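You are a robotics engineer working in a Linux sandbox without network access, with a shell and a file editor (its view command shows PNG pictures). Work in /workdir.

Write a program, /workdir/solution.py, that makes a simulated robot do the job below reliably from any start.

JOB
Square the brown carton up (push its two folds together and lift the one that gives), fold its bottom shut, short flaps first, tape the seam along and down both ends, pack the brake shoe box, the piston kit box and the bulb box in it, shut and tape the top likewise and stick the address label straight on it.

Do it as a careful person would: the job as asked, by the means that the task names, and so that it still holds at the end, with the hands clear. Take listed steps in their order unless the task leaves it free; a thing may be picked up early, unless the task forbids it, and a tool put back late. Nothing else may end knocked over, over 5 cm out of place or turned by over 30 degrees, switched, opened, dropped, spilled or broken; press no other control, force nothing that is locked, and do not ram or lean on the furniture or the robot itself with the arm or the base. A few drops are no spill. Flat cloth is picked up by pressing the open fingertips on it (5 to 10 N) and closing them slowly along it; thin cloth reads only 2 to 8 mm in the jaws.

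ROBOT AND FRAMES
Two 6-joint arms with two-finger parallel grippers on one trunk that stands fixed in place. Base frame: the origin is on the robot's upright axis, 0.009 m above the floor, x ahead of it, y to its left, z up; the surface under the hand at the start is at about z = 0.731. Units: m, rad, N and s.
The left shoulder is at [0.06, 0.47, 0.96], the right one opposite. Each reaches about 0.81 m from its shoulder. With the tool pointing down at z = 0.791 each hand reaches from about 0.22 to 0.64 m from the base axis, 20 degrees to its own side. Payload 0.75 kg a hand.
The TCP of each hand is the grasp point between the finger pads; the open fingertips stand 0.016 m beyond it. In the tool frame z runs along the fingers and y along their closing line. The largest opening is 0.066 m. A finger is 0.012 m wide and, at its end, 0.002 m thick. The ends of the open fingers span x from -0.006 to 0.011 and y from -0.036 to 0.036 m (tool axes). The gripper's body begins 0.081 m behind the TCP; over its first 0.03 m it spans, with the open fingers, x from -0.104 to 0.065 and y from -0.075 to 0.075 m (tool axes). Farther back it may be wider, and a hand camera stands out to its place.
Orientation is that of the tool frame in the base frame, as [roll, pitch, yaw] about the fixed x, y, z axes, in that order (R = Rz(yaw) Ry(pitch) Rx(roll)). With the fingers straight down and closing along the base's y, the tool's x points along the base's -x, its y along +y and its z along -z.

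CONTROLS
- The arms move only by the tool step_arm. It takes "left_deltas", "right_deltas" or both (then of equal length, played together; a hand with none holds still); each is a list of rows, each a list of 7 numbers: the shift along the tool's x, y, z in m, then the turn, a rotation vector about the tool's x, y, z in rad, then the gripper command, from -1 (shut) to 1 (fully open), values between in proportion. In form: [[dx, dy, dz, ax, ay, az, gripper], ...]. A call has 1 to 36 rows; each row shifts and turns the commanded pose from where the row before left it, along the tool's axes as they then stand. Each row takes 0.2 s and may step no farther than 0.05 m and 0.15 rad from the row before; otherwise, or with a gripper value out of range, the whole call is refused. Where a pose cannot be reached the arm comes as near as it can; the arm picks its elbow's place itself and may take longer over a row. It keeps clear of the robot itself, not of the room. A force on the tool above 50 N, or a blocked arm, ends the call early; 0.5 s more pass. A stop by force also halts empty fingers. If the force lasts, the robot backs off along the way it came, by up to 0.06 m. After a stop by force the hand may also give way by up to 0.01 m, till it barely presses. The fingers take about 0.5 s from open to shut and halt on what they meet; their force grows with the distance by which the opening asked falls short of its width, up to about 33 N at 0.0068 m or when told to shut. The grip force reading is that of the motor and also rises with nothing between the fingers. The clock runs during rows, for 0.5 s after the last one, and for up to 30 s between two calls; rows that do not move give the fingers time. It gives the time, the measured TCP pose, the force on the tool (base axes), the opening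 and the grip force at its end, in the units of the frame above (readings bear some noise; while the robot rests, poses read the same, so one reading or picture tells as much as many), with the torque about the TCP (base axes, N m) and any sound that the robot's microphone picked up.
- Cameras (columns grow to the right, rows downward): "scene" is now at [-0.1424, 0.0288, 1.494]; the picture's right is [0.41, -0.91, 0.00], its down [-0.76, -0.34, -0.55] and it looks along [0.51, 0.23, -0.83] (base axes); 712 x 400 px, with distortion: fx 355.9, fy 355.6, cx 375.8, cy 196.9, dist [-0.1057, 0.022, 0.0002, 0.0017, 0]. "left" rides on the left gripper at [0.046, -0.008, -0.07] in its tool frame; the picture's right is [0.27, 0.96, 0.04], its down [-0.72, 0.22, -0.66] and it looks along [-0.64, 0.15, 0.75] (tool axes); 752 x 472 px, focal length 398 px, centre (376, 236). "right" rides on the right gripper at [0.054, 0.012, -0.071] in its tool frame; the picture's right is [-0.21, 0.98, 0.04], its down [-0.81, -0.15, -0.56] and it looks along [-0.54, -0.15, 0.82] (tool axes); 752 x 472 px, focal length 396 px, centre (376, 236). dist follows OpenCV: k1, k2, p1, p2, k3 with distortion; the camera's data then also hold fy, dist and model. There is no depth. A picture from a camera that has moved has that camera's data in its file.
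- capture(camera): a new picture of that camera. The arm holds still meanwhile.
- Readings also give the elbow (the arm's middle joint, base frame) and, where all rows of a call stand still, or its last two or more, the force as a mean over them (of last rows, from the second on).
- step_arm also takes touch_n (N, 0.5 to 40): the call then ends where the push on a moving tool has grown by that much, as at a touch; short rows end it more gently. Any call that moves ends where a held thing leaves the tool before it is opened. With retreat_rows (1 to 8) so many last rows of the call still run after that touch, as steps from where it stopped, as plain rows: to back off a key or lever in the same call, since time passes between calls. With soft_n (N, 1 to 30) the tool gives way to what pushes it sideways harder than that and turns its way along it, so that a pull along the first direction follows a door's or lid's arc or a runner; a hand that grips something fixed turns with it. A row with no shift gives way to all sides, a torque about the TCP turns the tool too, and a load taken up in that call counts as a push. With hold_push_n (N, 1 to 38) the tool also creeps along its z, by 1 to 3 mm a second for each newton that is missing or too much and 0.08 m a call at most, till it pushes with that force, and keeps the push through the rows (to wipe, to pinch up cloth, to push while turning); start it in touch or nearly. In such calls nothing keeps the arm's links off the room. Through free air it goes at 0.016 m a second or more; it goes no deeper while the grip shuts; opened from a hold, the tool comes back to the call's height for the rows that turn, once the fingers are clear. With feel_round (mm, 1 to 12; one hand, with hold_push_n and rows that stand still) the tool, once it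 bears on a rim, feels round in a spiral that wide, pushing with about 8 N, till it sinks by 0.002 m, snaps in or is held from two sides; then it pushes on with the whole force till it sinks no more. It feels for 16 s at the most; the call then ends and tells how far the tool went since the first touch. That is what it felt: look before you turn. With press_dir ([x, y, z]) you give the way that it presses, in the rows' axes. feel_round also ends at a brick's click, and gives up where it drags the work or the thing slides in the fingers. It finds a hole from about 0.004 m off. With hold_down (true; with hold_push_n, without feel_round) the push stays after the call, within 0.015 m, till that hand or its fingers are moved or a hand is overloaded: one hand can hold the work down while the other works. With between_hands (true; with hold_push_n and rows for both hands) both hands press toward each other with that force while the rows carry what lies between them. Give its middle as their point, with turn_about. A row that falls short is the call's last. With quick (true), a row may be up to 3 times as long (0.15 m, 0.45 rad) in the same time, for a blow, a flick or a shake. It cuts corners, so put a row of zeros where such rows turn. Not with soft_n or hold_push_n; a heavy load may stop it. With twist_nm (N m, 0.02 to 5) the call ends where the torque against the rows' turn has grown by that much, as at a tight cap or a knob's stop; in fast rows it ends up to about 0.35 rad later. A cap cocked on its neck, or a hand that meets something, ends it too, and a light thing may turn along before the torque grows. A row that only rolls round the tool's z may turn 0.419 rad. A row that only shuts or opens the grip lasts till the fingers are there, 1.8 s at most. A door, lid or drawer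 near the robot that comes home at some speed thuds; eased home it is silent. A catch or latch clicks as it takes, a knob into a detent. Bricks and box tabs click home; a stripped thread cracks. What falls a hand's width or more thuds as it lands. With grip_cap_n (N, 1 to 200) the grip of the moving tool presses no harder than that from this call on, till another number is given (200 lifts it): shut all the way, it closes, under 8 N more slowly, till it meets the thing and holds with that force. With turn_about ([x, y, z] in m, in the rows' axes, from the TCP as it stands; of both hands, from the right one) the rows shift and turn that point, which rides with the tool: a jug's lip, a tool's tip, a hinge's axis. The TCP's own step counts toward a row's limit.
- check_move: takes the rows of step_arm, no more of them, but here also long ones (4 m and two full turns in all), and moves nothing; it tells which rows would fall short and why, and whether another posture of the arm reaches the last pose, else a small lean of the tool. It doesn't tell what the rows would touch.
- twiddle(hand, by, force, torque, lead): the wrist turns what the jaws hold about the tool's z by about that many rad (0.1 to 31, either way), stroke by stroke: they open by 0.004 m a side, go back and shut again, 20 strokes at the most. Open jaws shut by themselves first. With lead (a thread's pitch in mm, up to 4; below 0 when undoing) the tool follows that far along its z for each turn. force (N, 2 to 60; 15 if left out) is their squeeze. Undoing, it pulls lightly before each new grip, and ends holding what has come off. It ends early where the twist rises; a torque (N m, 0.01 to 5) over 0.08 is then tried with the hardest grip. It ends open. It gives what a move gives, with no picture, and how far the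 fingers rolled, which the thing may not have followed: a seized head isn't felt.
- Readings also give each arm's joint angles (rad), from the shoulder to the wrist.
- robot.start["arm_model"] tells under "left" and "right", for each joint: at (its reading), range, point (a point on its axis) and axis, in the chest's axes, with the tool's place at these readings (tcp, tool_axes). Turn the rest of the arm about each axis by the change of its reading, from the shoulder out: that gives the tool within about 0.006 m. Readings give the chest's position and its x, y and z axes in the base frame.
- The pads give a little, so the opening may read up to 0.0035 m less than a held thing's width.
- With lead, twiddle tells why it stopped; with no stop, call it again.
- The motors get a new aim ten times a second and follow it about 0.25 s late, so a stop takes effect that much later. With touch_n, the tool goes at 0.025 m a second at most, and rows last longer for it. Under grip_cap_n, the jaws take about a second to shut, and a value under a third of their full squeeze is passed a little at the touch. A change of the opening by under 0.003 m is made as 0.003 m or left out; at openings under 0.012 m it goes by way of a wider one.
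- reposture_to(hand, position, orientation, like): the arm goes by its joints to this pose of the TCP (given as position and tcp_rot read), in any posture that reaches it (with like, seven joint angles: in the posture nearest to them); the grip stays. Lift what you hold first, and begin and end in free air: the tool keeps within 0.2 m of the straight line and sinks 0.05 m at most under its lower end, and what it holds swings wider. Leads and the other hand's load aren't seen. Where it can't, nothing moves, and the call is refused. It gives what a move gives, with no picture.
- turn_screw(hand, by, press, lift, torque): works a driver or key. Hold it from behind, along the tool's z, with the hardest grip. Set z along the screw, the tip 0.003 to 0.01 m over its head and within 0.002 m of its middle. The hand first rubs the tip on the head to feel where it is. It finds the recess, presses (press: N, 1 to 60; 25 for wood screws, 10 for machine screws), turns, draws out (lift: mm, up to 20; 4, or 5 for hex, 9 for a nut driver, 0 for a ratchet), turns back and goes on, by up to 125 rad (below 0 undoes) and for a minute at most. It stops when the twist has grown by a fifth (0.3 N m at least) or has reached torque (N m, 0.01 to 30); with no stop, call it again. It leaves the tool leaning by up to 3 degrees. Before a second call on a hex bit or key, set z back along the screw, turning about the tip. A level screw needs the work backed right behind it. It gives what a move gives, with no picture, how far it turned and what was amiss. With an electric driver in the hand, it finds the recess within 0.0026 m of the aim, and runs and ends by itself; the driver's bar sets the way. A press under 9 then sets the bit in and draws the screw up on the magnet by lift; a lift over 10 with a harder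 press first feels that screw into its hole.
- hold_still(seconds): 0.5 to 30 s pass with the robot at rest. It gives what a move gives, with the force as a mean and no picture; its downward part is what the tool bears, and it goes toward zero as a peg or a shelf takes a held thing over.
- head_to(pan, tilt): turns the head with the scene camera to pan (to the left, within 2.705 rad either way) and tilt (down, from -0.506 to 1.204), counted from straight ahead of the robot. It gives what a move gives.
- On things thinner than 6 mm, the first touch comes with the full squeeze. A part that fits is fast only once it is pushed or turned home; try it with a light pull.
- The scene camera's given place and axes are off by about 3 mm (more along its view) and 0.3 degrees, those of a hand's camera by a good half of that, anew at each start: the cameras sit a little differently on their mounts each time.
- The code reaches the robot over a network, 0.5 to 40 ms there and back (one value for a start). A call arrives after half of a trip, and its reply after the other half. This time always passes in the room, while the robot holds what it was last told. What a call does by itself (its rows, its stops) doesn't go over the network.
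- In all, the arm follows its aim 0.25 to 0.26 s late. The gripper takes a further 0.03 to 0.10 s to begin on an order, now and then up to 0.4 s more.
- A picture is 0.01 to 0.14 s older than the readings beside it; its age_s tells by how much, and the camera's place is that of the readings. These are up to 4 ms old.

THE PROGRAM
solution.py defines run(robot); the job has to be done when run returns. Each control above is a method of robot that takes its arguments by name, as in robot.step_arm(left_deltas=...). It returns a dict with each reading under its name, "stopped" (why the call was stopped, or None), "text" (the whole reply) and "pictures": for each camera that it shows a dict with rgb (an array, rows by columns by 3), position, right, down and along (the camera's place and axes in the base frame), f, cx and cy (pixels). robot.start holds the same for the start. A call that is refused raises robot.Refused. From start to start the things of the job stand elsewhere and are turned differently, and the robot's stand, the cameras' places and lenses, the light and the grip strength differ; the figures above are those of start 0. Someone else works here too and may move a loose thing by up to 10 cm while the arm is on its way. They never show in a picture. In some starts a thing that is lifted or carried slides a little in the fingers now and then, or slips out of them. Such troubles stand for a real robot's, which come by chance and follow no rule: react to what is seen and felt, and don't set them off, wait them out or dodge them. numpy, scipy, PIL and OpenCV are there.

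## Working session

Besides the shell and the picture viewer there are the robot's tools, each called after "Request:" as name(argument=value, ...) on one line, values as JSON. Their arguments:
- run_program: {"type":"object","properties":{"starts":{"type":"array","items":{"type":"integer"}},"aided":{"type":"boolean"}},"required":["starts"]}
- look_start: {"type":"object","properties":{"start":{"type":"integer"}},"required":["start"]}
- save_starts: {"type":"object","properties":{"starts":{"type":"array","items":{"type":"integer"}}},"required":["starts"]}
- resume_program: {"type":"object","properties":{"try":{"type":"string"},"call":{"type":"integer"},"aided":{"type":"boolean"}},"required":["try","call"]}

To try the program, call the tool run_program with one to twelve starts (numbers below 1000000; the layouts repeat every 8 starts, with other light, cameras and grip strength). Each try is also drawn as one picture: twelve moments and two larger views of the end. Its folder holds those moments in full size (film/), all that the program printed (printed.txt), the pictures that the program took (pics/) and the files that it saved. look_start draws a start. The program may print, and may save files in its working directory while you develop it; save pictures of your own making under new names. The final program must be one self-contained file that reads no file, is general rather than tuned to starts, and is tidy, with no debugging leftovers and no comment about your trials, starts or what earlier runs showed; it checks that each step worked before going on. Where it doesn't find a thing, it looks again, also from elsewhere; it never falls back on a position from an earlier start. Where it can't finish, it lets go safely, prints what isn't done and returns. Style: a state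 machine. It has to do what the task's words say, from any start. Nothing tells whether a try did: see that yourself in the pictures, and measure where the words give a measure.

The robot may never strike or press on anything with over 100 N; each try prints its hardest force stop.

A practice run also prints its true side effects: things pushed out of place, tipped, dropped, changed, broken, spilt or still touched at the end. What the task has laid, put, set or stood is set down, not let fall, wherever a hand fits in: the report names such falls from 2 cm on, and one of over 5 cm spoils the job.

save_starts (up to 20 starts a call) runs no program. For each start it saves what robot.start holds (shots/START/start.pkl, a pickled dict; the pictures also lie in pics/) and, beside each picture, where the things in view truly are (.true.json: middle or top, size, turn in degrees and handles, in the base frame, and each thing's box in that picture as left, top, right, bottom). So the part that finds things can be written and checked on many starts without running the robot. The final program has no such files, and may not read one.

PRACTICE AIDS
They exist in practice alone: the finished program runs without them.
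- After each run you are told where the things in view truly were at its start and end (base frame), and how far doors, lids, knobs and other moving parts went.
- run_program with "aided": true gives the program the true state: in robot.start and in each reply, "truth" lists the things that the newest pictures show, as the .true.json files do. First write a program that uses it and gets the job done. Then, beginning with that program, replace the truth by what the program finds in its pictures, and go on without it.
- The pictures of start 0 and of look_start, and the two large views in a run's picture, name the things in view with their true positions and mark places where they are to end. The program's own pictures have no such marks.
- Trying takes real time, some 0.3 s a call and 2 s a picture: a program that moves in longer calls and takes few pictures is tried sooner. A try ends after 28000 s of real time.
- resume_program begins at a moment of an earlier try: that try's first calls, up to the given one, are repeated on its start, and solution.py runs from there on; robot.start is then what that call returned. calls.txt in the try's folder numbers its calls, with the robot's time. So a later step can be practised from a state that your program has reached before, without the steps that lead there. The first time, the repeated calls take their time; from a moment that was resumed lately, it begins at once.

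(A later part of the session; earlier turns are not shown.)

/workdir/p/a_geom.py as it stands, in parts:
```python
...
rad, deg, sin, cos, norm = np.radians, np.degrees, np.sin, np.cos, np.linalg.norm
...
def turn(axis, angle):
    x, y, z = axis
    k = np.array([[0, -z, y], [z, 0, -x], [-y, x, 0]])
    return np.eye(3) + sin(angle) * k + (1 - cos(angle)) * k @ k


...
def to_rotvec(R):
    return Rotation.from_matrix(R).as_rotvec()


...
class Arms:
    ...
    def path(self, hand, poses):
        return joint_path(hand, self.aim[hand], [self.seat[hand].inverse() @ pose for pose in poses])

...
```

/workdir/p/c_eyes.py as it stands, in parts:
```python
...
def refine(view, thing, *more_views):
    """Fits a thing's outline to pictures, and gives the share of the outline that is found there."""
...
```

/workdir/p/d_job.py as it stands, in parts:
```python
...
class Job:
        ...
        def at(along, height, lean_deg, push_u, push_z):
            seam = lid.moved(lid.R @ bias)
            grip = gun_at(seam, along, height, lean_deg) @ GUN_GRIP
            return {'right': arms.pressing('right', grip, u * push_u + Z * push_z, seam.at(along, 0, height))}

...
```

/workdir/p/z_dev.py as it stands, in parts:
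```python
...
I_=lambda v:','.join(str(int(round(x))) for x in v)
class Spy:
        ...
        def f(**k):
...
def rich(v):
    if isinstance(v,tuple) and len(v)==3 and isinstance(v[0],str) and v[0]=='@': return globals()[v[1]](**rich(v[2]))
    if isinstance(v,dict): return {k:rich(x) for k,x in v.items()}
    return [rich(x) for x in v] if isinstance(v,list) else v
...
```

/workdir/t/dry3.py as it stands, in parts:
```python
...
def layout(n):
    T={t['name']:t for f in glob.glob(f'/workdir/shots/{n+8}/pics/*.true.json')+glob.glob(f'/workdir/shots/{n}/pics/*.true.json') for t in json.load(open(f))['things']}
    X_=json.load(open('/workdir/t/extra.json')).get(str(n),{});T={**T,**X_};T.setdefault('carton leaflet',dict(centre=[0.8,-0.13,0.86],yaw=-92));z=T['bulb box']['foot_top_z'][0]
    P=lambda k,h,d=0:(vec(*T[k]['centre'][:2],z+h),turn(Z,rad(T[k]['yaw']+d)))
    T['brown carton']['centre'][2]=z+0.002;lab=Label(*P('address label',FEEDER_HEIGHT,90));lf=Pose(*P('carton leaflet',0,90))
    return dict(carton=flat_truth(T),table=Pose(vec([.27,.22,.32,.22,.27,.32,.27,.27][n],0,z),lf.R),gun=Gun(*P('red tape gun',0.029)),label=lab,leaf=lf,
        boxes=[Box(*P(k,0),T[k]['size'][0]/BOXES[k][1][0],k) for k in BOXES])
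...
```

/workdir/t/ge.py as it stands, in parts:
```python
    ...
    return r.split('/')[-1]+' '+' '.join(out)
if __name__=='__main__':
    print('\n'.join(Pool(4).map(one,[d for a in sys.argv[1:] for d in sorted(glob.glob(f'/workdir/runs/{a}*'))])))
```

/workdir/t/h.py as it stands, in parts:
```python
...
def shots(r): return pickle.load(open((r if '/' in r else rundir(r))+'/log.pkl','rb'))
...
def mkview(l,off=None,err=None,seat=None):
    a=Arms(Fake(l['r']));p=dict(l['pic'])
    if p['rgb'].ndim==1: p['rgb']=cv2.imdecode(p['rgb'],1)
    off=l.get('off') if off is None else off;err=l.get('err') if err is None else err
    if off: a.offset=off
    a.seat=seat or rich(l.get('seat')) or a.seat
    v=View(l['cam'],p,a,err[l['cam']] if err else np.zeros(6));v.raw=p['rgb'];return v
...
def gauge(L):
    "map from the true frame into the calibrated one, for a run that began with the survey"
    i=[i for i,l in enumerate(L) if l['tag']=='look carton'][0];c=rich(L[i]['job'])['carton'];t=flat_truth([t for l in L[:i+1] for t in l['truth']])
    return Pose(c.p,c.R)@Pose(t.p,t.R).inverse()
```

View /workdir/t/a.png

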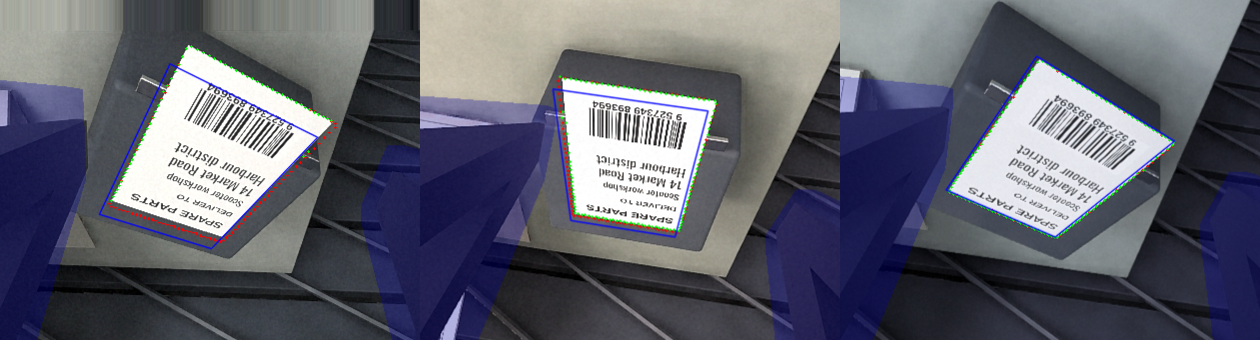

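```bash
cd /workdir && cat > t/lz.py <<'E'
import sys;sys.path.insert(0,'/workdir/t')
from h import *
from multiprocessing import Pool
class LZ(Label): spread=(0.02,0.02,0.02,0.2)
@dataclass
class L6(Label):
    spread=(0.02,0.02,0.02,0.2,0.1,0.1)
    def varied(s,c): return replace(s,p=s.p+c[:3],R=turn(X,c[4])@turn(Y,c[5])@turn(Z,c[3])@s.R)
def one(r):
    L=shots(r);S=[l for l in L if l['tag']=='look label' and l['cam']=='left']
    if not S: return (0,'')
    l=S[0];v=mkview(l);g=rich(l['guess']);f0,s0=refine(v,g);f,s=refine(v,LZ(f0.p,f0.R));f6,s6=refine(v,L6(f.p,f.R))
    G=gauge(L);t=[t for x in L[:30] for t in x['truth'] if t['name']=='address label'][0]
    return abs(f.p[2]-g.p[2]),f"{r.split('start')[-1]:4s} L{int(r.split('start')[-1])%8} scene-true {I_((g.p-G.at(*t['centre']))*1000):9s} fix {I_((f0.p-g.p)*1000):8s} {s0:.2f} z {I_((f.p-g.p)*1000):10s} {s:.2f} tilt {np.round(deg(to_rotvec(f6.R@g.R.T))[:2],1)} off {np.round(deg(l['off']['left']),1)}"
if __name__=='__main__':
    R=sorted(Pool(4).map(one,[d for a in sys.argv[1:] for d in sorted(glob.glob(f'/workdir/runs/{a}*'))]))[::-1]
    print('\n'.join(x[1] for x in R[:16]));print(np.round([x[0]*1000 for x in R[16:]]))
E
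python3 t/lz.py 144 149 154 164; sed -n '/def calibrate/,$p' p/c_eyes.py; sed -n '/def survey/,/def square/p' p/d_job.py
```

```text
85   L5 scene-true -3,4,0    fix -11,13,0 0.49 z -2,8,-7    0.97 tilt [0.4 0.3] off [-0.9  0.2 -0.1 -0.5  1.7  0.2]
52   L4 scene-true 1,0,1     fix -6,4,0   0.75 z -3,4,-4    0.98 tilt [ 0.  -0.4] off [-0.3 -0.2  0.1  0.9 -1.2  0.9]
52   L4 scene-true 1,0,1     fix -6,4,0   0.79 z -3,4,-4    0.99 tilt [ 0.1 -0.5] off [-0.4 -0.2 -0.   0.9 -1.1  0.8]
101  L5 scene-true -3,3,0    fix -4,6,0   0.97 z -2,5,-4    0.99 tilt [0.1 0.1] off [-0.7  0.1  0.2 -0.2  1.6  0.6]
52   L4 scene-true 1,0,1     fix -5,4,0   0.79 z -2,4,-3    0.99 tilt [ 0.1 -0.5] off [-0.3 -0.3  0.1  0.8 -1.2  1. ]
112  L0 scene-true -3,2,0    fix 1,2,0    0.99 z 2,2,-3     0.99 tilt [-0.3 -0.1] off [ 0.  -0.1 -0.5 -1.2  0.9 -3.3]
112  L0 scene-true -4,2,0    fix 0,3,0    0.97 z 2,2,-3     0.98 tilt [-0.4 -0. ] off [-0.  -0.1 -0.5 -1.2  0.9 -3.4]
69   L5 scene-true -3,2,0    fix -2,5,0   0.98 z 0,4,-3     0.99 tilt [-0. -0.] off [-0.5  0.3 -0.2 -0.2  1.7  0.9]
106  L2 scene-true -5,3,-1   fix 5,1,0    0.97 z 3,1,2      0.97 tilt [-0.2 -0.7] off [ 0.1 -0.  -0.8  0.4 -1.2 -1.2]
78   L6 scene-true -2,1,0    fix 5,-2,0   0.97 z 3,-1,2     0.97 tilt [ 0.  -0.5] off [-0.2 -0.5 -0.1  0.6 -0.4  2.1]
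70   L6 scene-true 0,-1,0    fix 3,-1,0   0.97 z 2,-1,2     0.97 tilt [-0.1 -0.1] off [-0.5 -0.1 -0.2  0.7 -0.3  2.4]
116  L4 scene-true 1,0,1     fix 2,1,0    0.97 z 1,2,1      0.99 tilt [-0.1 -0.6] off [ 0.  -0.2 -0.2  1.  -1.2  1.3]
79   L7 scene-true -5,1,0    fix 3,1,0    0.98 z 4,0,-1     0.98 tilt [-0.1 -0.3] off [-0.1 -0.2 -0.1 -0.4  1.8  1.2]
82   L2 scene-true -4,3,-1   fix -1,3,0   0.98 z 0,2,-1     0.98 tilt [-0.2 -0.2] off [-0.2 -0.1 -0.4  0.2 -1.2 -1.7]
87   L7 scene-true -5,1,0    fix 5,-1,0   0.98 z 6,-1,-1    0.97 tilt [-0.5  0.3] off [-0.1 -0.1  0.7 -0.1  1.5  1.2]
72   L0 scene-true -4,2,0    fix 3,1,0    0.99 z 3,0,-1     0.99 tilt [-0.3 -0.1] off [ 0.  -0.3 -0.4 -1.   1.  -3.1]
[1. 1. 1. 1. 1. 1. 1. 1. 1. 1. 1. 1. 0. 0. 0. 0. 0. 0. 0. 0. 0. 0. 0. 0. 0. 0.]
    def calibrate(self, views, carton):
        """Finds the errors of the arms and cameras and the flat carton's place that explain all the views."""
        arms, found = self.arms, []
        asked = {hand: arms.aim[hand] - arms.offset[hand] for hand in HANDS}
        spread = np.r_[OFFSET_SPREAD, OFFSET_SPREAD, SEAT_SPREAD, SEAT_SPREAD, MOUNT_SPREAD.ravel(), 0.02, 0.02, 0.015, 0.05]

        def assume(values):
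            errors = (values * spread)[:-4].reshape(-1, 6)
            arms.offset, self.mount_error = dict(zip(HANDS, errors)), dict(zip(CAMERAS, errors[4:]))
            arms.seat = {hand: nudge(error, SHOULDER[hand]) for hand, error in zip(HANDS, errors[2:])}
            for view in views:
                view.place(arms, self.mount_error[view.name])
            return carton.varied((values * spread)[-4:])

        def misfits(values):
            corners = np.vstack(assume(values).solids())
            return [edges.misfit(corners) for edges in found]

        x = np.zeros(len(spread))
        for reach in (50, 30, 16, 8, 4, 2):
            moved = assume(x)
            found = [view.edges(moved, reach if view.name in HANDS else min(reach, 8)) for view in views]
            x = solve(lambda values: np.concatenate(misfits(values)), x, reach / 3)
        shares = [np.sum(np.abs(misfit) < 1.5) / max(20, edges.sought) for misfit, edges in zip(misfits(x), found)]
        arms.aim = {hand: asked[hand] + arms.offset[hand] for hand in HANDS}
        return assume(x), shares


    def survey(self):
        arms, eyes = self.arms, self.eyes
        eyes.face(attempt=self.troubles['survey'])
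        for hand in HANDS:
            arms.take_up(hand)
        arms.swing(**PARK)
        views = [eyes.view()]
        carton = find_carton(views[0])
        for hand in HANDS:
            for viewpoint in VIEWPOINTS:
                pose = viewing(hand, carton.at(SIDE[hand] * 0.06, 0, 0), *viewpoint)
                if spare_reach(hand, pose) > 0.02 and joint_room(best_posture(hand, [pose])) > 0.1:
                    arms.swing(**{hand: pose})
                    views.append(eyes.view(hand))
            arms.swing(**{hand: PARK[hand]})
        views.append(eyes.view())
        self.carton, shares = eyes.calibrate(views, carton)
        log('shares', I_(np.array(shares) * 100))  #D
        require(min(shares[0], shares[-1], np.median(shares)) > 0.55, 'the pictures of the flat carton do not agree')
        eyes.face()
        self.table, self.gun, self.label, self.boxes = eyes.find_rest(self.carton)
        return 'square'

    def square(self):
```

```bash
cd /workdir && ls && wc -l p/*.py && grep -n "Label\|label" p/*.py | head -100 && cat t/lz.py
```

```text
L
LB
LD
LG
LL
LR
LS
LT
__pycache__
ed.py
exp
mk
mk2
old
p
pics
runs
shots
solution.py
src
start0
t
   345 p/a_geom.py
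   219 p/b_things.py
   351 p/c_eyes.py
  1016 p/d_job.py
    85 p/z_dev.py
  2016 total
p/a_geom.py:1:"""Erects, packs, tapes and labels a carton with two arms. Units: m, rad, N; names ending in _deg hold degrees."""
p/b_things.py:203:class Label(Thing):
p/b_things.py:205:    name: str = 'label'
p/b_things.py:216:class LaidLabel(Label):
p/c_eyes.py:265:def label_hangs(view, lid):
p/c_eyes.py:267:    label, card = (np.median(view.paleness(np.linspace(lid.at(*a), lid.at(*b), 15)))
p/c_eyes.py:269:    log('  hangs', label, card)  #D
p/c_eyes.py:270:    return label > 1.2 * card
p/c_eyes.py:313:        """The table's front edge, the gun, the label and the boxes; each is masked once it is found."""
p/c_eyes.py:317:                      Label(middle + vec(0.2, 0.33, FEEDER_HEIGHT), np.eye(3))):
p/d_job.py:18:STEPS = ('square the carton up', 'shut and tape the bottom', 'pack the boxes', 'shut and tape the top', 'stick the label on')
p/d_job.py:23:             'square': 'check_square', 'check_gun': 'fetch_gun', 'lay_label': 'find_label', 'check_label': 'find_label'}
p/d_job.py:110:def on_label(lid, along, up=0.0):
p/d_job.py:167:        self.table = self.carton = self.gun = self.label = None
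p/d_job.py:200:        if self.failed not in ('lay_label', 'rub_label', 'check_label'):
p/d_job.py:240:    def label_lies(self, within, within_deg):
p/d_job.py:242:        label, share = refine(view, search(view, LaidLabel(lid.p, lid.R), range(-9, 10, 3), 0.04))
p/d_job.py:243:        log('  laid', I_(1000 * (label.p - lid.p)), deg(heading(lid.R.T @ label.R[:, 0])), share)  #D
p/d_job.py:244:        return share > label.likeness and label.near(lid, within, within_deg)
p/d_job.py:247:        return [block for thing in (self.gun, self.label, *self.boxes) if thing is not but for block in thing.blocks()]
p/d_job.py:276:        self.table, self.gun, self.label, self.boxes = eyes.find_rest(self.carton)
p/d_job.py:804:        return 'take_label' if self.upright else 'tip_over'
p/d_job.py:951:    def take_label(self):
p/d_job.py:953:        self.label = label = self.inspect('left', self.eyes.follow(self.label, masks=carton.solids()))
p/d_job.py:954:        free_end, (along, across, _) = label.at(0.014 - LABEL_LENGTH / 2, 0, 0), label.R.T
p/d_job.py:967:        return 'lay_label'
p/d_job.py:969:    def lay_label(self):
p/d_job.py:970:        """Sets the drooping end on the lid, brings the pinched end down in an arc and pins the label to free the finger from its glue."""
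p/d_job.py:972:        u, R = lid.R[:, 0], lid.R @ turn(Y, rad(4)) @ self.label.R.T @ self.taken_at.R
p/d_job.py:980:        require(label_hangs(self.eyes.view(), lid), 'the label is not in the jaws')
p/d_job.py:982:        arms.swing(right=[on_label(lid, 0.03, 0.1), on_label(lid, -0.05)])
p/d_job.py:983:        arms.line(right=on_label(lid, 0.03, 0.012))
p/d_job.py:984:        arms.line(0.005, right=arms.pressing('right', on_label(lid, 0.03), -Z * 14), rest=2)
p/d_job.py:988:        arms.line(0.01, right=on_label(lid, 0.03, 0.1))
p/d_job.py:990:        return 'rub_label'
p/d_job.py:992:    def rub_label(self):
p/d_job.py:994:        arms.swing(right=[on_label(lid, 0.03, 0.1), on_label(lid, -0.05)])
p/d_job.py:996:            arms.line(right=on_label(lid, along, 0.014))
p/d_job.py:997:            arms.line(0.006, right=arms.pressing('right', on_label(lid, along), -Z * 10), rest=2)
p/d_job.py:998:            arms.line(0.01, right=on_label(lid, along, 0.016))
p/d_job.py:999:        arms.line(right=on_label(lid, -0.047, 0.1))
p/d_job.py:1001:        return 'check_label'
p/d_job.py:1003:    def check_label(self):
p/d_job.py:1004:        require(self.label_lies(0.04, 8), 'the label does not lie straight on the lid')
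p/d_job.py:1007:    def find_label(self):
p/d_job.py:1008:        """After a trouble in laying it: the label is still on its feeder, on the lid or on the fingers."""
p/d_job.py:1009:        if refine(self.eyes.view(), self.label)[1] > 0.8:
p/d_job.py:1011:            return 'take_label'
p/d_job.py:1012:        return 'rub_label' if self.label_lies(0.06, 15) else 'lay_label'
import sys;sys.path.insert(0,'/workdir/t')
from h import *
from multiprocessing import Pool
class LZ(Label): spread=(0.02,0.02,0.02,0.2)
@dataclass
class L6(Label):
    spread=(0.02,0.02,0.02,0.2,0.1,0.1)
    def varied(s,c): return replace(s,p=s.p+c[:3],R=turn(X,c[4])@turn(Y,c[5])@turn(Z,c[3])@s.R)
def one(r):
    L=shots(r);S=[l for l in L if l['tag']=='look label' and l['cam']=='left']
    if not S: return (0,'')
    l=S[0];v=mkview(l);g=rich(l['guess']);f0,s0=refine(v,g);f,s=refine(v,LZ(f0.p,f0.R));f6,s6=refine(v,L6(f.p,f.R))
    G=gauge(L);t=[t for x in L[:30] for t in x['truth'] if t['name']=='address label'][0]
    return abs(f.p[2]-g.p[2]),f"{r.split('start')[-1]:4s} L{int(r.split('start')[-1])%8} scene-true {I_((g.p-G.at(*t['centre']))*1000):9s} fix {I_((f0.p-g.p)*1000):8s} {s0:.2f} z {I_((f.p-g.p)*1000):10s} {s:.2f} tilt {np.round(deg(to_rotvec(f6.R@g.R.T))[:2],1)} off {np.round(deg(l['off']['left']),1)}"
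if __name__=='__main__':
    R=sorted(Pool(4).map(one,[d for a in sys.argv[1:] for d in sorted(glob.glob(f'/workdir/runs/{a}*'))]))[::-1]
    print('\n'.join(x[1] for x in R[:16]));print(np.round([x[0]*1000 for x in R[16:]]))
```

```bash
cd /workdir && cat p/b_things.py
```

```text
# ---------------------------------------------------------------- the things, as sets of convex solids

LENGTH, WIDTH, HEIGHT, CARD, FLAP = 0.22, 0.15, 0.101, 0.004, 0.0755
NEAR, RIGHT, FAR, LEFT = range(4)

GUN_PIVOT, GUN_PICK = vec(-0.06, -0.017, 0), Pose(vec(-0.063, -0.017, -0.012), np.diag([1.0, -1, -1]))
GUN_GRIP = nudge(vec(-0.004, 0, 0, 0, rad(15), 0), GUN_PIVOT) @ GUN_PICK
GUN_ROLLER, ROLLER_RADIUS, GUN_THICKNESS = vec(0.141, -0.05, 0), 0.0125, 0.058
GUN_BALANCE, GUN_WEIGHT = vec(0.035, 0.01, 0), 3.5

LABEL_LENGTH, LABEL_WIDTH, FEEDER_HEIGHT = 0.114, 0.076, 0.0755

BROWN, ORANGE, BRIGHT, WHITE = vec(1, 0, -1), vec(0.5, -0.2, -0.3), vec(0.1, 0.1, 0.1), vec(-0.2, 0, 0.45)
BLUE, RED, YELLOW = vec(-0.6, 0, 0.6), vec(0.6, -0.9, 0.3), vec(0, 0.6, -0.6)
Kind = namedtuple('Kind', 'colour least_tint size squeeze')
BOXES = {'brake shoe box': Kind(BLUE, 0.02, vec(0.115, 0.055, 0.042), 9), 'piston kit box': Kind(RED, 0.09, vec(0.075, 0.055, 0.045), 7.5),
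         'bulb box': Kind(YELLOW, 0.1, vec(0.075, 0.038, 0.038), 5.5)}

CUBE = np.array([(x, y, z) for x in (-0.5, 0.5) for y in (-0.5, 0.5) for z in (-0.5, 0.5)])
HANDLE = np.vstack([CUBE * (vec(0.1205, 0.0148, 0.026) + axis * 0.007) for axis in (X, Y, Z)])
DECK = vec(-0.13, 0, 0.54) + CUBE * (0.6, 1.2, 0.6)
DRUM = np.array([level(angle) / 2 + Z * z for angle in np.arange(24) * np.pi / 12 for z in (-0.5, 0.5)])
FINGER = np.array([(x, y, z) for z, xs, thickness in ((16, (-4, 11), 2), (-30, (-17, 24), 20), (-52, (-25, 30), 24), (-79, (-17, 24), 24))
                   for x in xs for y in (0, thickness)]) / 1000
MOTOR = np.array([(x, y, z) for x, z in ((-100, -98), (-117, -126), (-74, -146), (-38, -140), (-38, -120)) for y in (-25, 25)]) / 1000


def solid(frame, middle, size, form=CUBE):
    return frame.p + (middle + form * size) @ frame.R.T


def hand_solids(pose, gap):
    fingers = [solid(pose, Y * side * gap / 2, (1, side, 1), FINGER) for side in (-1, 1)]
    return fingers + [solid(pose, (0.004, 0, -0.092), (0.041, 0.15, 0.025)), solid(pose, (0.045, 0, -0.084), (0.041, 0.042, 0.022)),
                      solid(pose, 0, 1, MOTOR), solid(pose, (-0.005, 0, -0.165), (0.066, 0.06, 0.14))]


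@cache
def hand_points(gap):
    """Spots along the edges of a hand, in its own axes."""
    faces = np.vstack([part[ConvexHull(part).simplices] for part in hand_solids(Pose(np.zeros(3), np.eye(3)), gap)])
    return np.unique(np.linspace(faces, np.roll(faces, 1, 1), 9).reshape(-1, 3).round(4), axis=0)


def arm_solids(hand, q, gap):
    base = turn(Z, SIDE[hand] * q[0])
    upper = Pose(SHOULDER[hand], base @ turn(Y, q[1] + ELBOW_CRANK))
    lower = Pose(upper.at(0, 0, UPPER_ARM), base @ turn(Y, q[1] + q[2]))
    return hand_solids(forward(hand, q), gap) + [solid(link, Z * 0.14, (0.07, 0.08, 0.36)) for link in (lower, upper)]


def distance(points, block):
    """How near the points come to a solid made from CUBE; below zero if one is inside."""
    edges = block[[4, 2, 1]] - block[0]
    lengths = norm(edges, axis=1)
    beyond = np.abs((points - block.mean(0)) @ edges.T) / lengths - lengths / 2
    return np.min(norm(np.maximum(beyond, 0), axis=1) + np.minimum(beyond.max(1), 0))


def room(hand, pose, blocks):
    """The least of a hand pose's margins: to the end of its reach, to its joints' ends and to the blocks."""
    reach = spare_reach(hand, pose) - 0.008
    joints = max(map(joint_room, postures(hand, pose))) / 6 if reach > 0 else reach
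    points = solid(pose, 0, 1, hand_points(round(pose.gap or 0, 3)))
    return min(reach, joints, *(distance(points, block) for block in (DECK, *blocks)))


def roomiest(hand, poses, blocks, enough=0.008):
    """The first of the poses that has enough room, or else the one with the most."""
    return max(poses, key=lambda pose: min(room(hand, pose, blocks), enough))


@dataclass
class Thing:
    p: np.ndarray
    R: np.ndarray
    shape: np.ndarray = 0.0
    name: str = ''
    at = Pose.at
    surround, print_size, likeness, turn_deg = 13, 0, 0.55, 45
    spread = (0.02, 0.02, 0, 0.2)

    def varied(self, change):
        """The thing shifted by change[:3], turned by change[3] and reshaped by the rest."""
        shape = self.shape + change[4:] if len(change) > 4 else self.shape
        return replace(self, p=self.p + change[:3], R=turn(Z, change[3]) @ self.R, shape=shape)

    def near(self, other, within, within_deg):
        return norm(self.p - other.p) < within and self.R[:, 0] @ other.R[:, 0] > cos(rad(within_deg))

    def blocks(self):
        """The room that the hands keep out of."""
        return self.solids()


@dataclass
class Carton(Thing):
    """p is the tube's middle; R has x along the long walls and z toward the end that is worked on.

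    shape holds the angle between the walls, those of the four flaps at that end and that of the other end's near flap."""
    name: str = 'carton'
    colour = BROWN
    spread = (0.02, 0.02, 0, 0.2, 0.1, 0.15, 0.15, 0.15, 0.15, 0.04)

    def wall(self, side):
        """The middle of a wall, with x along it and y inward."""
        along = (X, level(self.shape[0]), -X, -level(self.shape[0]))
        R = self.R @ turn(Z, heading(along[side]))
        return Pose(self.p + self.R @ along[side - 1] * (WIDTH, LENGTH)[side % 2] / 2 - R[:, 1] * CARD / 2, R)

    def flap(self, side, angle, end=1):
        """The middle of a flap's crease, with z along the flap as it stands at that angle."""
        wall = self.wall(side)
        return Pose(wall.at(0, 0, end * (HEIGHT / 2 - CARD * (side % 2))), wall.R @ turn(X, -end * angle))

    def varied(self, change):
        """As the angle between the walls changes, the near wall stays where it is."""
        moved, reshaped = super().varied(change[:4]), super().varied(change)
        return replace(reshaped, p=reshaped.p + moved.wall(NEAR).p - reshaped.wall(NEAR).p)

    def flap_deg(self, side):
        return deg(self.shape[1 + side])

    def folded(self, *flaps_deg):
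        return replace(self, shape=vec(self.shape[0], *rad(flaps_deg), self.shape[5]))

    def corners(self):
        """Its corners as they bear on the table: each flap either straight or shut."""
        return np.vstack(replace(self, shape=vec(self.shape[0], *np.pi / 2 * (self.shape[1:] > 1))).solids())

    def sprung_back(self):
        return self.folded(*np.minimum(deg(self.shape[1:5]), (48, 88, 0.55 * self.flap_deg(FAR) if self.flap_deg(FAR) > 60 else 50, 88)))

    def lid(self):
        """The middle of the seam once the flaps are shut."""
        return Pose(self.at(0, 0, (HEIGHT + CARD) / 2), self.R)

    def solids(self):
        panels = []
        for side, length in enumerate((LENGTH, WIDTH) * 2):
            panels.append(solid(self.wall(side), 0, (length, CARD, HEIGHT - 2 * CARD * (side % 2))))
            for end, angle in ((1, self.shape[1 + side]), (-1, np.pi / 2 if self.shape[5] > 1 else self.shape[5] * (side == NEAR))):
                panels.append(solid(self.flap(side, angle, end), Z * end * FLAP / 2, (length - 0.0063, CARD, FLAP)))
        return panels

    def blocks(self):
        corners = (np.vstack(self.solids()) - self.p) @ self.R
        return [solid(self, (corners.max(0) + corners.min(0)) / 2, np.ptp(corners, axis=0))]


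class Box(Thing):
    """p is the middle of its foot; shape is its size over the usual one."""
    surround, likeness, turn_deg = 7, 0.72, 90
    spread = (0.01, 0.01, 0, 0.2, 0.04)

    @property
    def colour(self):
        return BOXES[self.name].colour

    @property
    def size(self):
        return BOXES[self.name].size * self.shape

    @property
    def hold(self):
        """The fingertips' distance from its end and top and the hand's dip with which both fit in the carton and it hangs level."""
        return (0.044, 0.012, 70) if self.size[0] > 0.1 else (0.036, np.clip(self.size[2] - 0.027, 0.012, 0.016), 65)

    def solids(self):
        return [solid(self, Z * self.size[2] / 2, self.size)]

    def patches(self, eye):
        """How much colour its parts add: its top and its front bear white letters and a white band."""
        parts = [(1, (0, 0, 0.5), (1, 1, 1)), (-1, (0, -0.2, 1), (1, 0.38, 0)), (-0.3, (0, 0.23, 1), (0.88, 0.26, 0))]
        if (eye - self.p) @ self.R[:, 1] < -self.size[1] / 2:
            parts += [(-1, (0, -0.5, 0.3), (1, 0, 0.38)), (-0.3, (0, -0.5, 0.73), (0.88, 0, 0.26))]
        return [(shade, solid(self, 0.98 * self.size * middle, 0.98 * self.size * size)) for shade, middle, size in parts]


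@dataclass
class Gun(Thing):
    """Lies on its side, with x from the handle toward the roller."""
    name: str = 'tape gun'
    colour, likeness, turn_deg = ORANGE, 0.65, 180

    def solids(self):
        return [solid(self, (-0.088, -0.017, 0), 1, HANDLE), solid(self, (0.036, 0.0105, 0.001), (0.107, 0.107, 0.048), DRUM)]

    def blocks(self):
        parts = (-0.088, -0.017, 0.13, 0.022), (0.036, 0.01, 0.106, 0.07), (0.036, 0.01, 0.07, 0.106), (0.11, -0.03, 0.085, 0.065)
        return [solid(self, (x, y, 0), (length, width, GUN_THICKNESS)) for x, y, length, width in parts]

    def on_edge(self):
        """As it stands on its tape roll and the end of its handle."""
        return replace(self, p=self.p + Z * 0.02, R=self.R @ turn(Y, rad(-22)) @ turn(X, rad(-90)))


def swivel(angle):
    return nudge(vec(0, 0, 0, 0, angle, 0), GUN_PIVOT)


@dataclass
class Label(Thing):
    """x runs along it, away from the end that hangs over the feeder."""
    name: str = 'label'
    colour, surround, print_size = BRIGHT, 61, 0.008

    def solids(self):
        return [solid(self, 0, (LABEL_LENGTH, LABEL_WIDTH, 0))]

    def blocks(self):
        parts = (0.0265, 0.118, 0.12, FEEDER_HEIGHT), (0, LABEL_LENGTH, LABEL_WIDTH, 0.022)
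        return [solid(self, (x, 0, -size[2] / 2), size) for x, *size in parts]


class LaidLabel(Label):
    colour = WHITE
```

```bash
cd /workdir && cat p/c_eyes.py
```

```text
# ---------------------------------------------------------------- eyes

CAMERAS = ('left', 'right', 'scene')
OFFSET_SPREAD = vec(0.008, 0.007, 0.005, 0.04, 0.04, 0.04)
SEAT_SPREAD = vec(0.004, 0.004, 0.001, 0.006, 0.006, 0.001)
MOUNT_SPREAD = np.outer([0.5, 0.5, 1.3], [0.002, 0.002, 0.004, 0.004, 0.004, 0.004])


class View:
    """A picture and the place that it was taken from."""

    def __init__(self, name, picture, arms, mount_error):
        self.name, self.tints = name, {}
        self.rgb = cv2.GaussianBlur(np.asarray(picture['rgb'], np.float32), (0, 0), 0.6)
        self.lens = np.array([[picture['f'], 0, picture['cx'] - 0.5], [0, picture.get('fy', picture['f']), picture['cy'] - 0.5], [0, 0, 1]])
        self.distortion = vec(*picture.get('dist', [0] * 5))
        self.given = Pose(vec(*picture['position']), np.column_stack([picture[axis] for axis in ('right', 'down', 'along')]))
        self.reading = arms.reading(name) if name in HANDS else None
        self.place(arms, mount_error)
        self.blind = np.zeros(self.rgb.shape[:2], np.uint8)
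        for hand in HANDS:
            self.ignore(arms.solids(hand)[:2 if hand == name else None], 17 if name in HANDS else 5)

    def place(self, arms, mount_error):
        name, self.camera = self.name, self.given @ nudge(mount_error)
        if name in HANDS:
            hand = arms.seat[name] @ forward(name, self.reading + arms.offset[name])
            self.camera = hand @ forward(name, self.reading).inverse() @ self.camera

    def project(self, points):
        x, y, z = ((points - self.camera.p) @ self.camera.R).T
        x, y = x / np.maximum(z, 0.002), y / np.maximum(z, 0.002)
        k1, k2, p1, p2, k3 = self.distortion
        r = np.minimum(x * x + y * y, 2.0)
        gain = 1 + r * (k1 + r * (k2 + r * k3)) + 2 * (p1 * y + p2 * x)
        return np.stack([x * gain + p2 * r, y * gain + p1 * r], -1) * self.lens.diagonal()[:2] + self.lens[:2, 2]

    def on_level(self, pixel, z):
        flat = cv2.undistortPoints(vec(*pixel).reshape(1, 1, 2), self.lens, self.distortion).ravel()
        ray = self.camera.R @ vec(*flat, 1)
        return self.camera.p + ray * (z - self.camera.p[2]) / ray[2]

    def cover(self, solids):
        mask = np.zeros_like(self.blind)
        for corners in solids:
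            if np.max((corners - self.camera.p) @ self.camera.R[:, 2]) > 0:
                cv2.fillConvexPoly(mask, cv2.convexHull(np.int32(self.project(corners).clip(-2e4, 2e4).round())), 1)
        return mask

    def ignore(self, solids, margin=5):
        self.blind |= cv2.dilate(self.cover(solids), np.ones((margin, margin)))

    def tint(self, thing):
        """How much of a thing's colour each pixel has, measured against the light around it, with its print filled in."""
        if thing.name not in self.tints:
            tint = np.float32(self.rgb @ thing.colour) / (cv2.blur(self.rgb.sum(2), (thing.surround, thing.surround)) + 30)
            span = 1 + 2 * int(thing.print_size * self.lens[0, 0] / norm(thing.p - self.camera.p) / 2)
            self.tints[thing.name] = cv2.morphologyEx(tint, cv2.MORPH_CLOSE, cv2.getStructuringElement(cv2.MORPH_ELLIPSE, (span, span)))
        return self.tints[thing.name]

    def paleness(self, points, colour='b'):
        """The blue or green that is seen at points, over the red; the tape has less of both than the card."""
        pixels = self.project(points.reshape(-1, 3))
        red, other = (sample(self.rgb[..., plane], pixels, order=1).reshape(points.shape[:-1]) for plane in (0, 'rgb'.index(colour)))
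        return (other + 1) / (red + 1)

    def outline(self, solids):
        """Spots on the solids' outline, as weights of their corners, with the outward normals in the picture."""
        corners = np.vstack(solids)
        weights, normals, hulls = [np.zeros((0, len(corners)))], [np.zeros((0, 2))], []
        for own in np.split(np.eye(len(corners)), np.cumsum([len(part) for part in solids])[:-1]):
            if np.min((own @ corners - self.camera.p) @ self.camera.R[:, 2]) < 0.01:
                continue
            own = own[cv2.convexHull(np.float32(self.project(own @ corners)), returnPoints=False).ravel()]
            pixels, sides = self.project(own @ corners), []
            for a, b, start, step in zip(own, np.roll(own, -1, 0), pixels, np.roll(pixels, -1, 0) - pixels):
                normal, count = vec(step[1], -step[0]) / (norm(step) + 1e-9), min(30, round(norm(step) / 3))
                sides.append([*normal, normal @ start])
                weights.append(a + np.outer(np.arange(0.5, count) / max(count, 1), b - a))
                normals.append(np.tile(normal, (count, 1)))
            hulls.append(np.array(sides))
        weights, normals = np.vstack(weights), np.vstack(normals)
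        pixels = self.project(weights @ corners)
        free = sample(self.blind, pixels, order=0, cval=1) == 0
        for sides in hulls:
            for out in (0.4, 2.5):
                free &= np.max((pixels + normals * out) @ sides[:, :2].T - sides[:, 2], axis=1) > 0
        return weights[free], normals[free]

    def edges(self, thing, reach):
        """Pairs spots on a thing's outline with the pixels within reach at which its colour ends."""
        solids = thing.solids()
        weights, normals = self.outline(solids)
        pixels, steps = self.project(weights @ np.vstack(solids)), np.arange(-reach - 3, reach + 3.1, 0.5)
        lines = pixels[:, None] + normals[:, None] * steps[:, None]
        drop = -gaussian_filter1d(sample(self.tint(thing), lines, order=1, mode='nearest'), 2, order=1, mode='nearest')
        hidden = maximum_filter1d(sample(self.blind, lines, order=0, cval=1), 9) > 0
        peak = (drop >= maximum_filter1d(drop, 3)) & (drop > 0.005) & ~hidden & (np.abs(steps) <= reach)
        merit = peak * (np.minimum(drop, 0.016) + 0.2 * drop) * (1 - 0.4 * (steps / reach) ** 2)
        rows = np.flatnonzero(peak.any(1))
        best = merit[rows].argmax(1)
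        before, top, after = (drop[rows, best + i] for i in (-1, 0, 1))
        out = steps[best] + 0.25 * (before - after) / (before - 2 * top + after - 1e-9)
        return Edges(self, weights[rows], normals[rows], pixels[rows] + normals[rows] * out[:, None], len(pixels))


@dataclass
class Edges:
    view: View
    weights: np.ndarray
    normals: np.ndarray
    pixels: np.ndarray
    sought: int

    def misfit(self, corners):
        return np.sum((self.view.project(self.weights @ corners) - self.pixels) * self.normals, axis=1)


def sample(image, pixels, **options):
    return map_coordinates(image, [pixels[..., 1], pixels[..., 0]], **options)


def solve(misfit, x, scale):
    """Figures of unit spread that leave the least misfit, where strays well beyond scale count for little."""
    start = misfit(x)
    slope = np.column_stack([misfit(x + step) - start for step in np.eye(len(x)) * 1e-3]) * 1e3
    step = np.zeros(len(x))
    for _ in range(12):
        weighted = slope.T / (scale ** 2 + (start + slope @ step) ** 2)
        step = -np.linalg.solve(weighted @ slope + np.eye(len(x)), weighted @ start + x)
    return x + step


def search(view, thing, turns_deg, radius):
    """The thing moved to where, within a radius, its shape stands out best in its colour."""
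    seen = np.float32(1 - view.blind)
    tint = np.clip(view.tint(thing), 0, 0.16) * seen
    zone = cv2.erode(view.cover([solid(Pose(thing.p, np.eye(3)), 0, (2 * radius, 2 * radius, 0), DRUM)]), None)
    best, found = -np.inf, thing
    for angle in rad(turns_deg):
        turned = thing.varied(vec(0, 0, 0, angle))
        inside = view.cover(turned.solids())
        whole = cv2.dilate(inside, np.ones((11, 11)))
        x, y, width, height = cv2.boundingRect(whole)
        if not width:
            continue
        means = []
        for part, unseen in ((inside, 0), (whole - inside, 0.08)):
            kernel = np.float32(part[y:y + height, x:x + width]) / part.sum()
            total, share = (cv2.filter2D(image, -1, kernel, borderType=cv2.BORDER_CONSTANT) for image in (tint, seen))
            means.append((total + unseen * 0.2 * (1 - share)) / (0.2 + 0.8 * share))
        contrast = np.where(zone, means[0] - means[1], -np.inf)
        row, column = np.unravel_index(contrast.argmax(), contrast.shape)
        if contrast[row, column] > best:
            shift = vec(column - x - width // 2, row - y - height // 2)
            best, found = contrast[row, column], replace(turned, p=view.on_level(view.project(thing.p) + shift, thing.p[2]))
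    return found


def refine(view, thing, *more_views):
    """Fits a thing's outline to pictures, and gives the share of the outline that is found there."""
    if isinstance(thing, Box):
        return match(view, thing)
    basis = np.diag(thing.spread)[np.nonzero(thing.spread)]
    x = np.zeros(len(basis))

    def misfit(values):
        corners = np.vstack(thing.varied(values @ basis).solids())
        return np.concatenate([edges.misfit(corners) for edges in found])

    for close, distant in ((20, 8), (14, 6), (8, 4), (4, 2.5), (4, 2.5)):
        found = [each.edges(thing.varied(x @ basis), close if each.name in HANDS else distant) for each in (view, *more_views)]
        x = solve(misfit, x, (close if view.name in HANDS else distant) / 4)
    fitting = np.sum(np.abs(misfit(x)) < (2.5 if view.name in HANDS else 1.25))
    return thing.varied(x @ basis), fitting / max(20, sum(edges.sought for edges in found))


def match(view, box):
    """Fits a box's print to a picture, either way round, and gives how well the two agree."""
    stride = 3 if view.name in HANDS else 1
    window = view.cover([solid(box, Z * 0.02, box.size + (0.06, 0.06, 0))]) > view.blind
    pixels = np.argwhere(window[::stride, ::stride])[:, ::-1] * stride
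    if len(pixels) < 200:
        return box, 0.0
    tint = sample(cv2.blur(view.tint(box), (stride, stride)), pixels, order=0)
    tint = np.maximum(tint, np.median(tint))

    def placed(values):
        return replace(box, shape=1.0).varied(np.insert(values, 2, 0) * box.spread)

    def unlikeness(values):
        picture = np.zeros(len(pixels))
        for shade, corners in placed(values).patches(view.camera.p):
            sides = ConvexHull(view.project(corners), qhull_options='QJ').equations
            picture += shade * np.clip(0.5 - np.max(sides[:, :2] @ pixels.T + sides[:, 2:], axis=0) / (2 + stride), 0, 1)
        picture -= picture.mean()
        return 0.001 * values[3] ** 2 - picture @ tint / (norm(picture) * norm(tint - tint.mean()) + 1e-9)

    starts = [vec(0, 0, angle / box.spread[3], 0) + np.eye(5, 4) - 0.2 for angle in (0, np.pi)]
    fits = [minimize(unlikeness, start[0], method='Nelder-Mead', options={'initial_simplex': start, 'xatol': 0.02}) for start in starts]
    best = min(fits, key=lambda fit: fit.fun)
    return placed(best.x), -best.fun


def locate(view, thing):
    """Seeks a thing on the part of the table around the place where it is thought to be."""
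    thing = search(view, thing, range(-thing.turn_deg, thing.turn_deg + 1, 15), 0.29)
    return refine(view, search(view, thing, range(-9, 10, 3), 0.04))


def find_carton(view):
    """Seeks the flat carton on the table ahead; its height is found later, from many views."""
    carton = Carton(vec(0.42, -0.08, 0.745), np.column_stack([-Y, Z, -X]), rad([2, 0, 0, 0, 0, 0]))
    found, _ = locate(view, carton)
    return found.varied(vec(0, 0, 0, 0, *carton.shape - found.shape))


def table_edge(view, middle):
    """A frame on the table's front edge with x inward: the line across which the top's colour ends."""
    def colours(points):
        pixels = view.project(points.reshape(-1, 3))
        planes = [sample(plane, pixels, order=1) for plane in view.rgb.transpose(2, 0, 1)]
        return np.stack(planes, -1), sample(view.blind, pixels, order=0) == 0

    rgb, seen = colours(middle + np.mgrid[-0.05:0.1:0.01, -0.35:0.35:0.01, 0:1].T)
    top = np.median(rgb[seen], axis=0)
    strip = np.mgrid[-0.0225:0.025:0.005, -0.35:0.3:0.02, 0:1].T.reshape(-1, 3)

    def contrast(frame):
        rgb, seen = colours(solid(frame, 0, 1, strip))
        return np.sum(np.sign(strip[:, 0]) * seen * (np.exp(-(norm(rgb / top - 1, axis=1) / 0.4) ** 2) - 0.5))

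    frames = [Pose(middle - X * away, turn(Z, angle)) for away in np.arange(0.06, 0.24, 0.005) for angle in rad(range(-30, 31, 2))]
    return max(frames, key=contrast)


def roller_aside(view, middle, axis):
    """How far to the side of its place the roller is seen, by the tape that runs over it; None if it is not seen."""
    facing, line = ROLLER_RADIUS * axes(axis, view.camera.p - middle)[:, 0], middle + np.outer(np.arange(-64, 65) / 1000, axis)
    lines = np.array([line + turn(axis, angle) @ facing for angle in rad([-40, -20, 0, 20, 40])])
    paleness = np.percentile(view.paleness(lines), 25, axis=0)
    paleness = np.clip(paleness / np.percentile(paleness, 22), 1, 1.5)
    contrast = np.convolve(paleness, np.r_[[0.1] * 5, [-1 / 49] * 49, [0.1] * 5], 'valid')
    aside = np.average(np.arange(-35, 36) / 1000, weights=np.maximum(contrast - contrast.max() + 0.1, 0))
    log('  aside', round(aside * 1000), round(contrast.max(), 2))  #D
    return aside if contrast.max() > 0.2 else None


def tape_runs(view, start, end, across):
    """Whether a line is taped all along."""
    line = np.linspace(start, end, 2 + int(norm(end - start) / 0.006))
    paleness = view.paleness(line[:, None] + np.outer(np.linspace(-0.05, 0.05, 21), across), 'g')
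    share = np.median(paleness[:, 8:13], axis=1) / np.median(paleness[:, np.r_[:3, -3:0]])
    log('  tape', I_(share * 100))  #D
    return np.all(share < 0.955)


def shows_inside(view, carton, box):
    """Whether a box's colour is seen in the far half of the open carton."""
    inside = view.cover([solid(carton, (0, 0.03, -0.005), (0.2, 0.08, 0))]) > 0
    log('  inside', box.name, np.percentile(view.tint(box)[inside], 97))  #D
    return np.percentile(view.tint(box)[inside], 97) > BOXES[box.name].least_tint


def label_hangs(view, lid):
    """Whether something white hangs just over the lid's middle."""
    label, card = (np.median(view.paleness(np.linspace(lid.at(*a), lid.at(*b), 15)))
                   for a, b in (((0, 0, 0.05), (0.04, 0, 0.025)), ((0.03, -0.06, 0), (0.1, -0.06, 0))))
    log('  hangs', label, card)  #D
    return label > 1.2 * card


class Eyes:
    def __init__(self, robot, arms):
        self.robot, self.arms = robot, arms
        self.mount_error = {camera: np.zeros(6) for camera in CAMERAS}

    def view(self, camera='scene'):
        self.arms.reply = {**self.arms.reply, **self.robot.capture(camera=camera)}
        return View(camera, self.arms.reply['pictures'][camera], self.arms, self.mount_error[camera])

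    def face(self, point=None, attempt=0):
        """Turns the head to a point, or straight ahead."""
        self.arms.reply = self.robot.head_to(pan=0.0 if point is None else float(heading(point)), tilt=(0.95, 0.85, 1.05)[attempt % 3])

    def follow(self, *guesses, camera='scene', masks=()):
        """The guess that fits best, as it stands now; what is not where it was is sought, also with the head turned."""
        thing = guesses[0]
        for attempt in range(3 if camera == 'scene' else 1):
            if attempt:
                self.face(thing.p, attempt)
            view = self.view(camera)
            view.ignore(masks, 3)
            fits = [(*refine(view, guess), guess) for guess in guesses]
            if max(fit[1] for fit in fits) < 0.85:
                fits += [(*locate(view, guess), guess) for guess in guesses]
            found, share, _ = max(fits, key=lambda fit: fit[1] - 2 * min(0.06, norm(fit[0].p - fit[2].p)) * (len(guesses) > 1))
            seen(thing, found, share)  #D
            if attempt:
                self.face()
            if share > thing.likeness:
                return found
        raise Trouble(f'the {thing.name} is not to be seen as it should stand')

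    def confirm(self, thing, camera='scene', within=0.01):
        """Makes sure, just before a touch, that nobody has moved the thing, and gives it as seen now."""
        found, share = refine(self.view(camera), thing)
        seen(thing, found, share, 'confirm')  #D
        require(share > 0.8 * thing.likeness and norm(found.p - thing.p) < within, f'the {thing.name} has moved')
        return found

    def find_rest(self, carton):
        """The table's front edge, the gun, the label and the boxes; each is masked once it is found."""
        middle, masks, things = vec(*carton.p[:2], carton.wall(NEAR).p[2] - CARD / 2), carton.solids(), []
        for guess in (Gun(middle + vec(0.03, -0.35, GUN_THICKNESS / 2), np.eye(3)),
                      *[Box(middle + vec(0.05, 0.3, 0), np.eye(3), 1.0, name) for name in BOXES],
                      Label(middle + vec(0.2, 0.33, FEEDER_HEIGHT), np.eye(3))):
            things.append(self.follow(guess, masks=masks))
            masks += things[-1].blocks()
        view = self.view()
        view.ignore([*masks, DECK + Z * 0.05])
        return table_edge(view, middle), things[0], things[-1], things[1:-1]

    def calibrate(self, views, carton):
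        """Finds the errors of the arms and cameras and the flat carton's place that explain all the views."""
        arms, found = self.arms, []
        asked = {hand: arms.aim[hand] - arms.offset[hand] for hand in HANDS}
        spread = np.r_[OFFSET_SPREAD, OFFSET_SPREAD, SEAT_SPREAD, SEAT_SPREAD, MOUNT_SPREAD.ravel(), 0.02, 0.02, 0.015, 0.05]

        def assume(values):
            errors = (values * spread)[:-4].reshape(-1, 6)
            arms.offset, self.mount_error = dict(zip(HANDS, errors)), dict(zip(CAMERAS, errors[4:]))
            arms.seat = {hand: nudge(error, SHOULDER[hand]) for hand, error in zip(HANDS, errors[2:])}
            for view in views:
                view.place(arms, self.mount_error[view.name])
            return carton.varied((values * spread)[-4:])

        def misfits(values):
            corners = np.vstack(assume(values).solids())
            return [edges.misfit(corners) for edges in found]

        x = np.zeros(len(spread))
        for reach in (50, 30, 16, 8, 4, 2):
            moved = assume(x)
            found = [view.edges(moved, reach if view.name in HANDS else min(reach, 8)) for view in views]
            x = solve(lambda values: np.concatenate(misfits(values)), x, reach / 3)
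        shares = [np.sum(np.abs(misfit) < 1.5) / max(20, edges.sought) for misfit, edges in zip(misfits(x), found)]
        arms.aim = {hand: asked[hand] + arms.offset[hand] for hand in HANDS}
        return assume(x), shares
```

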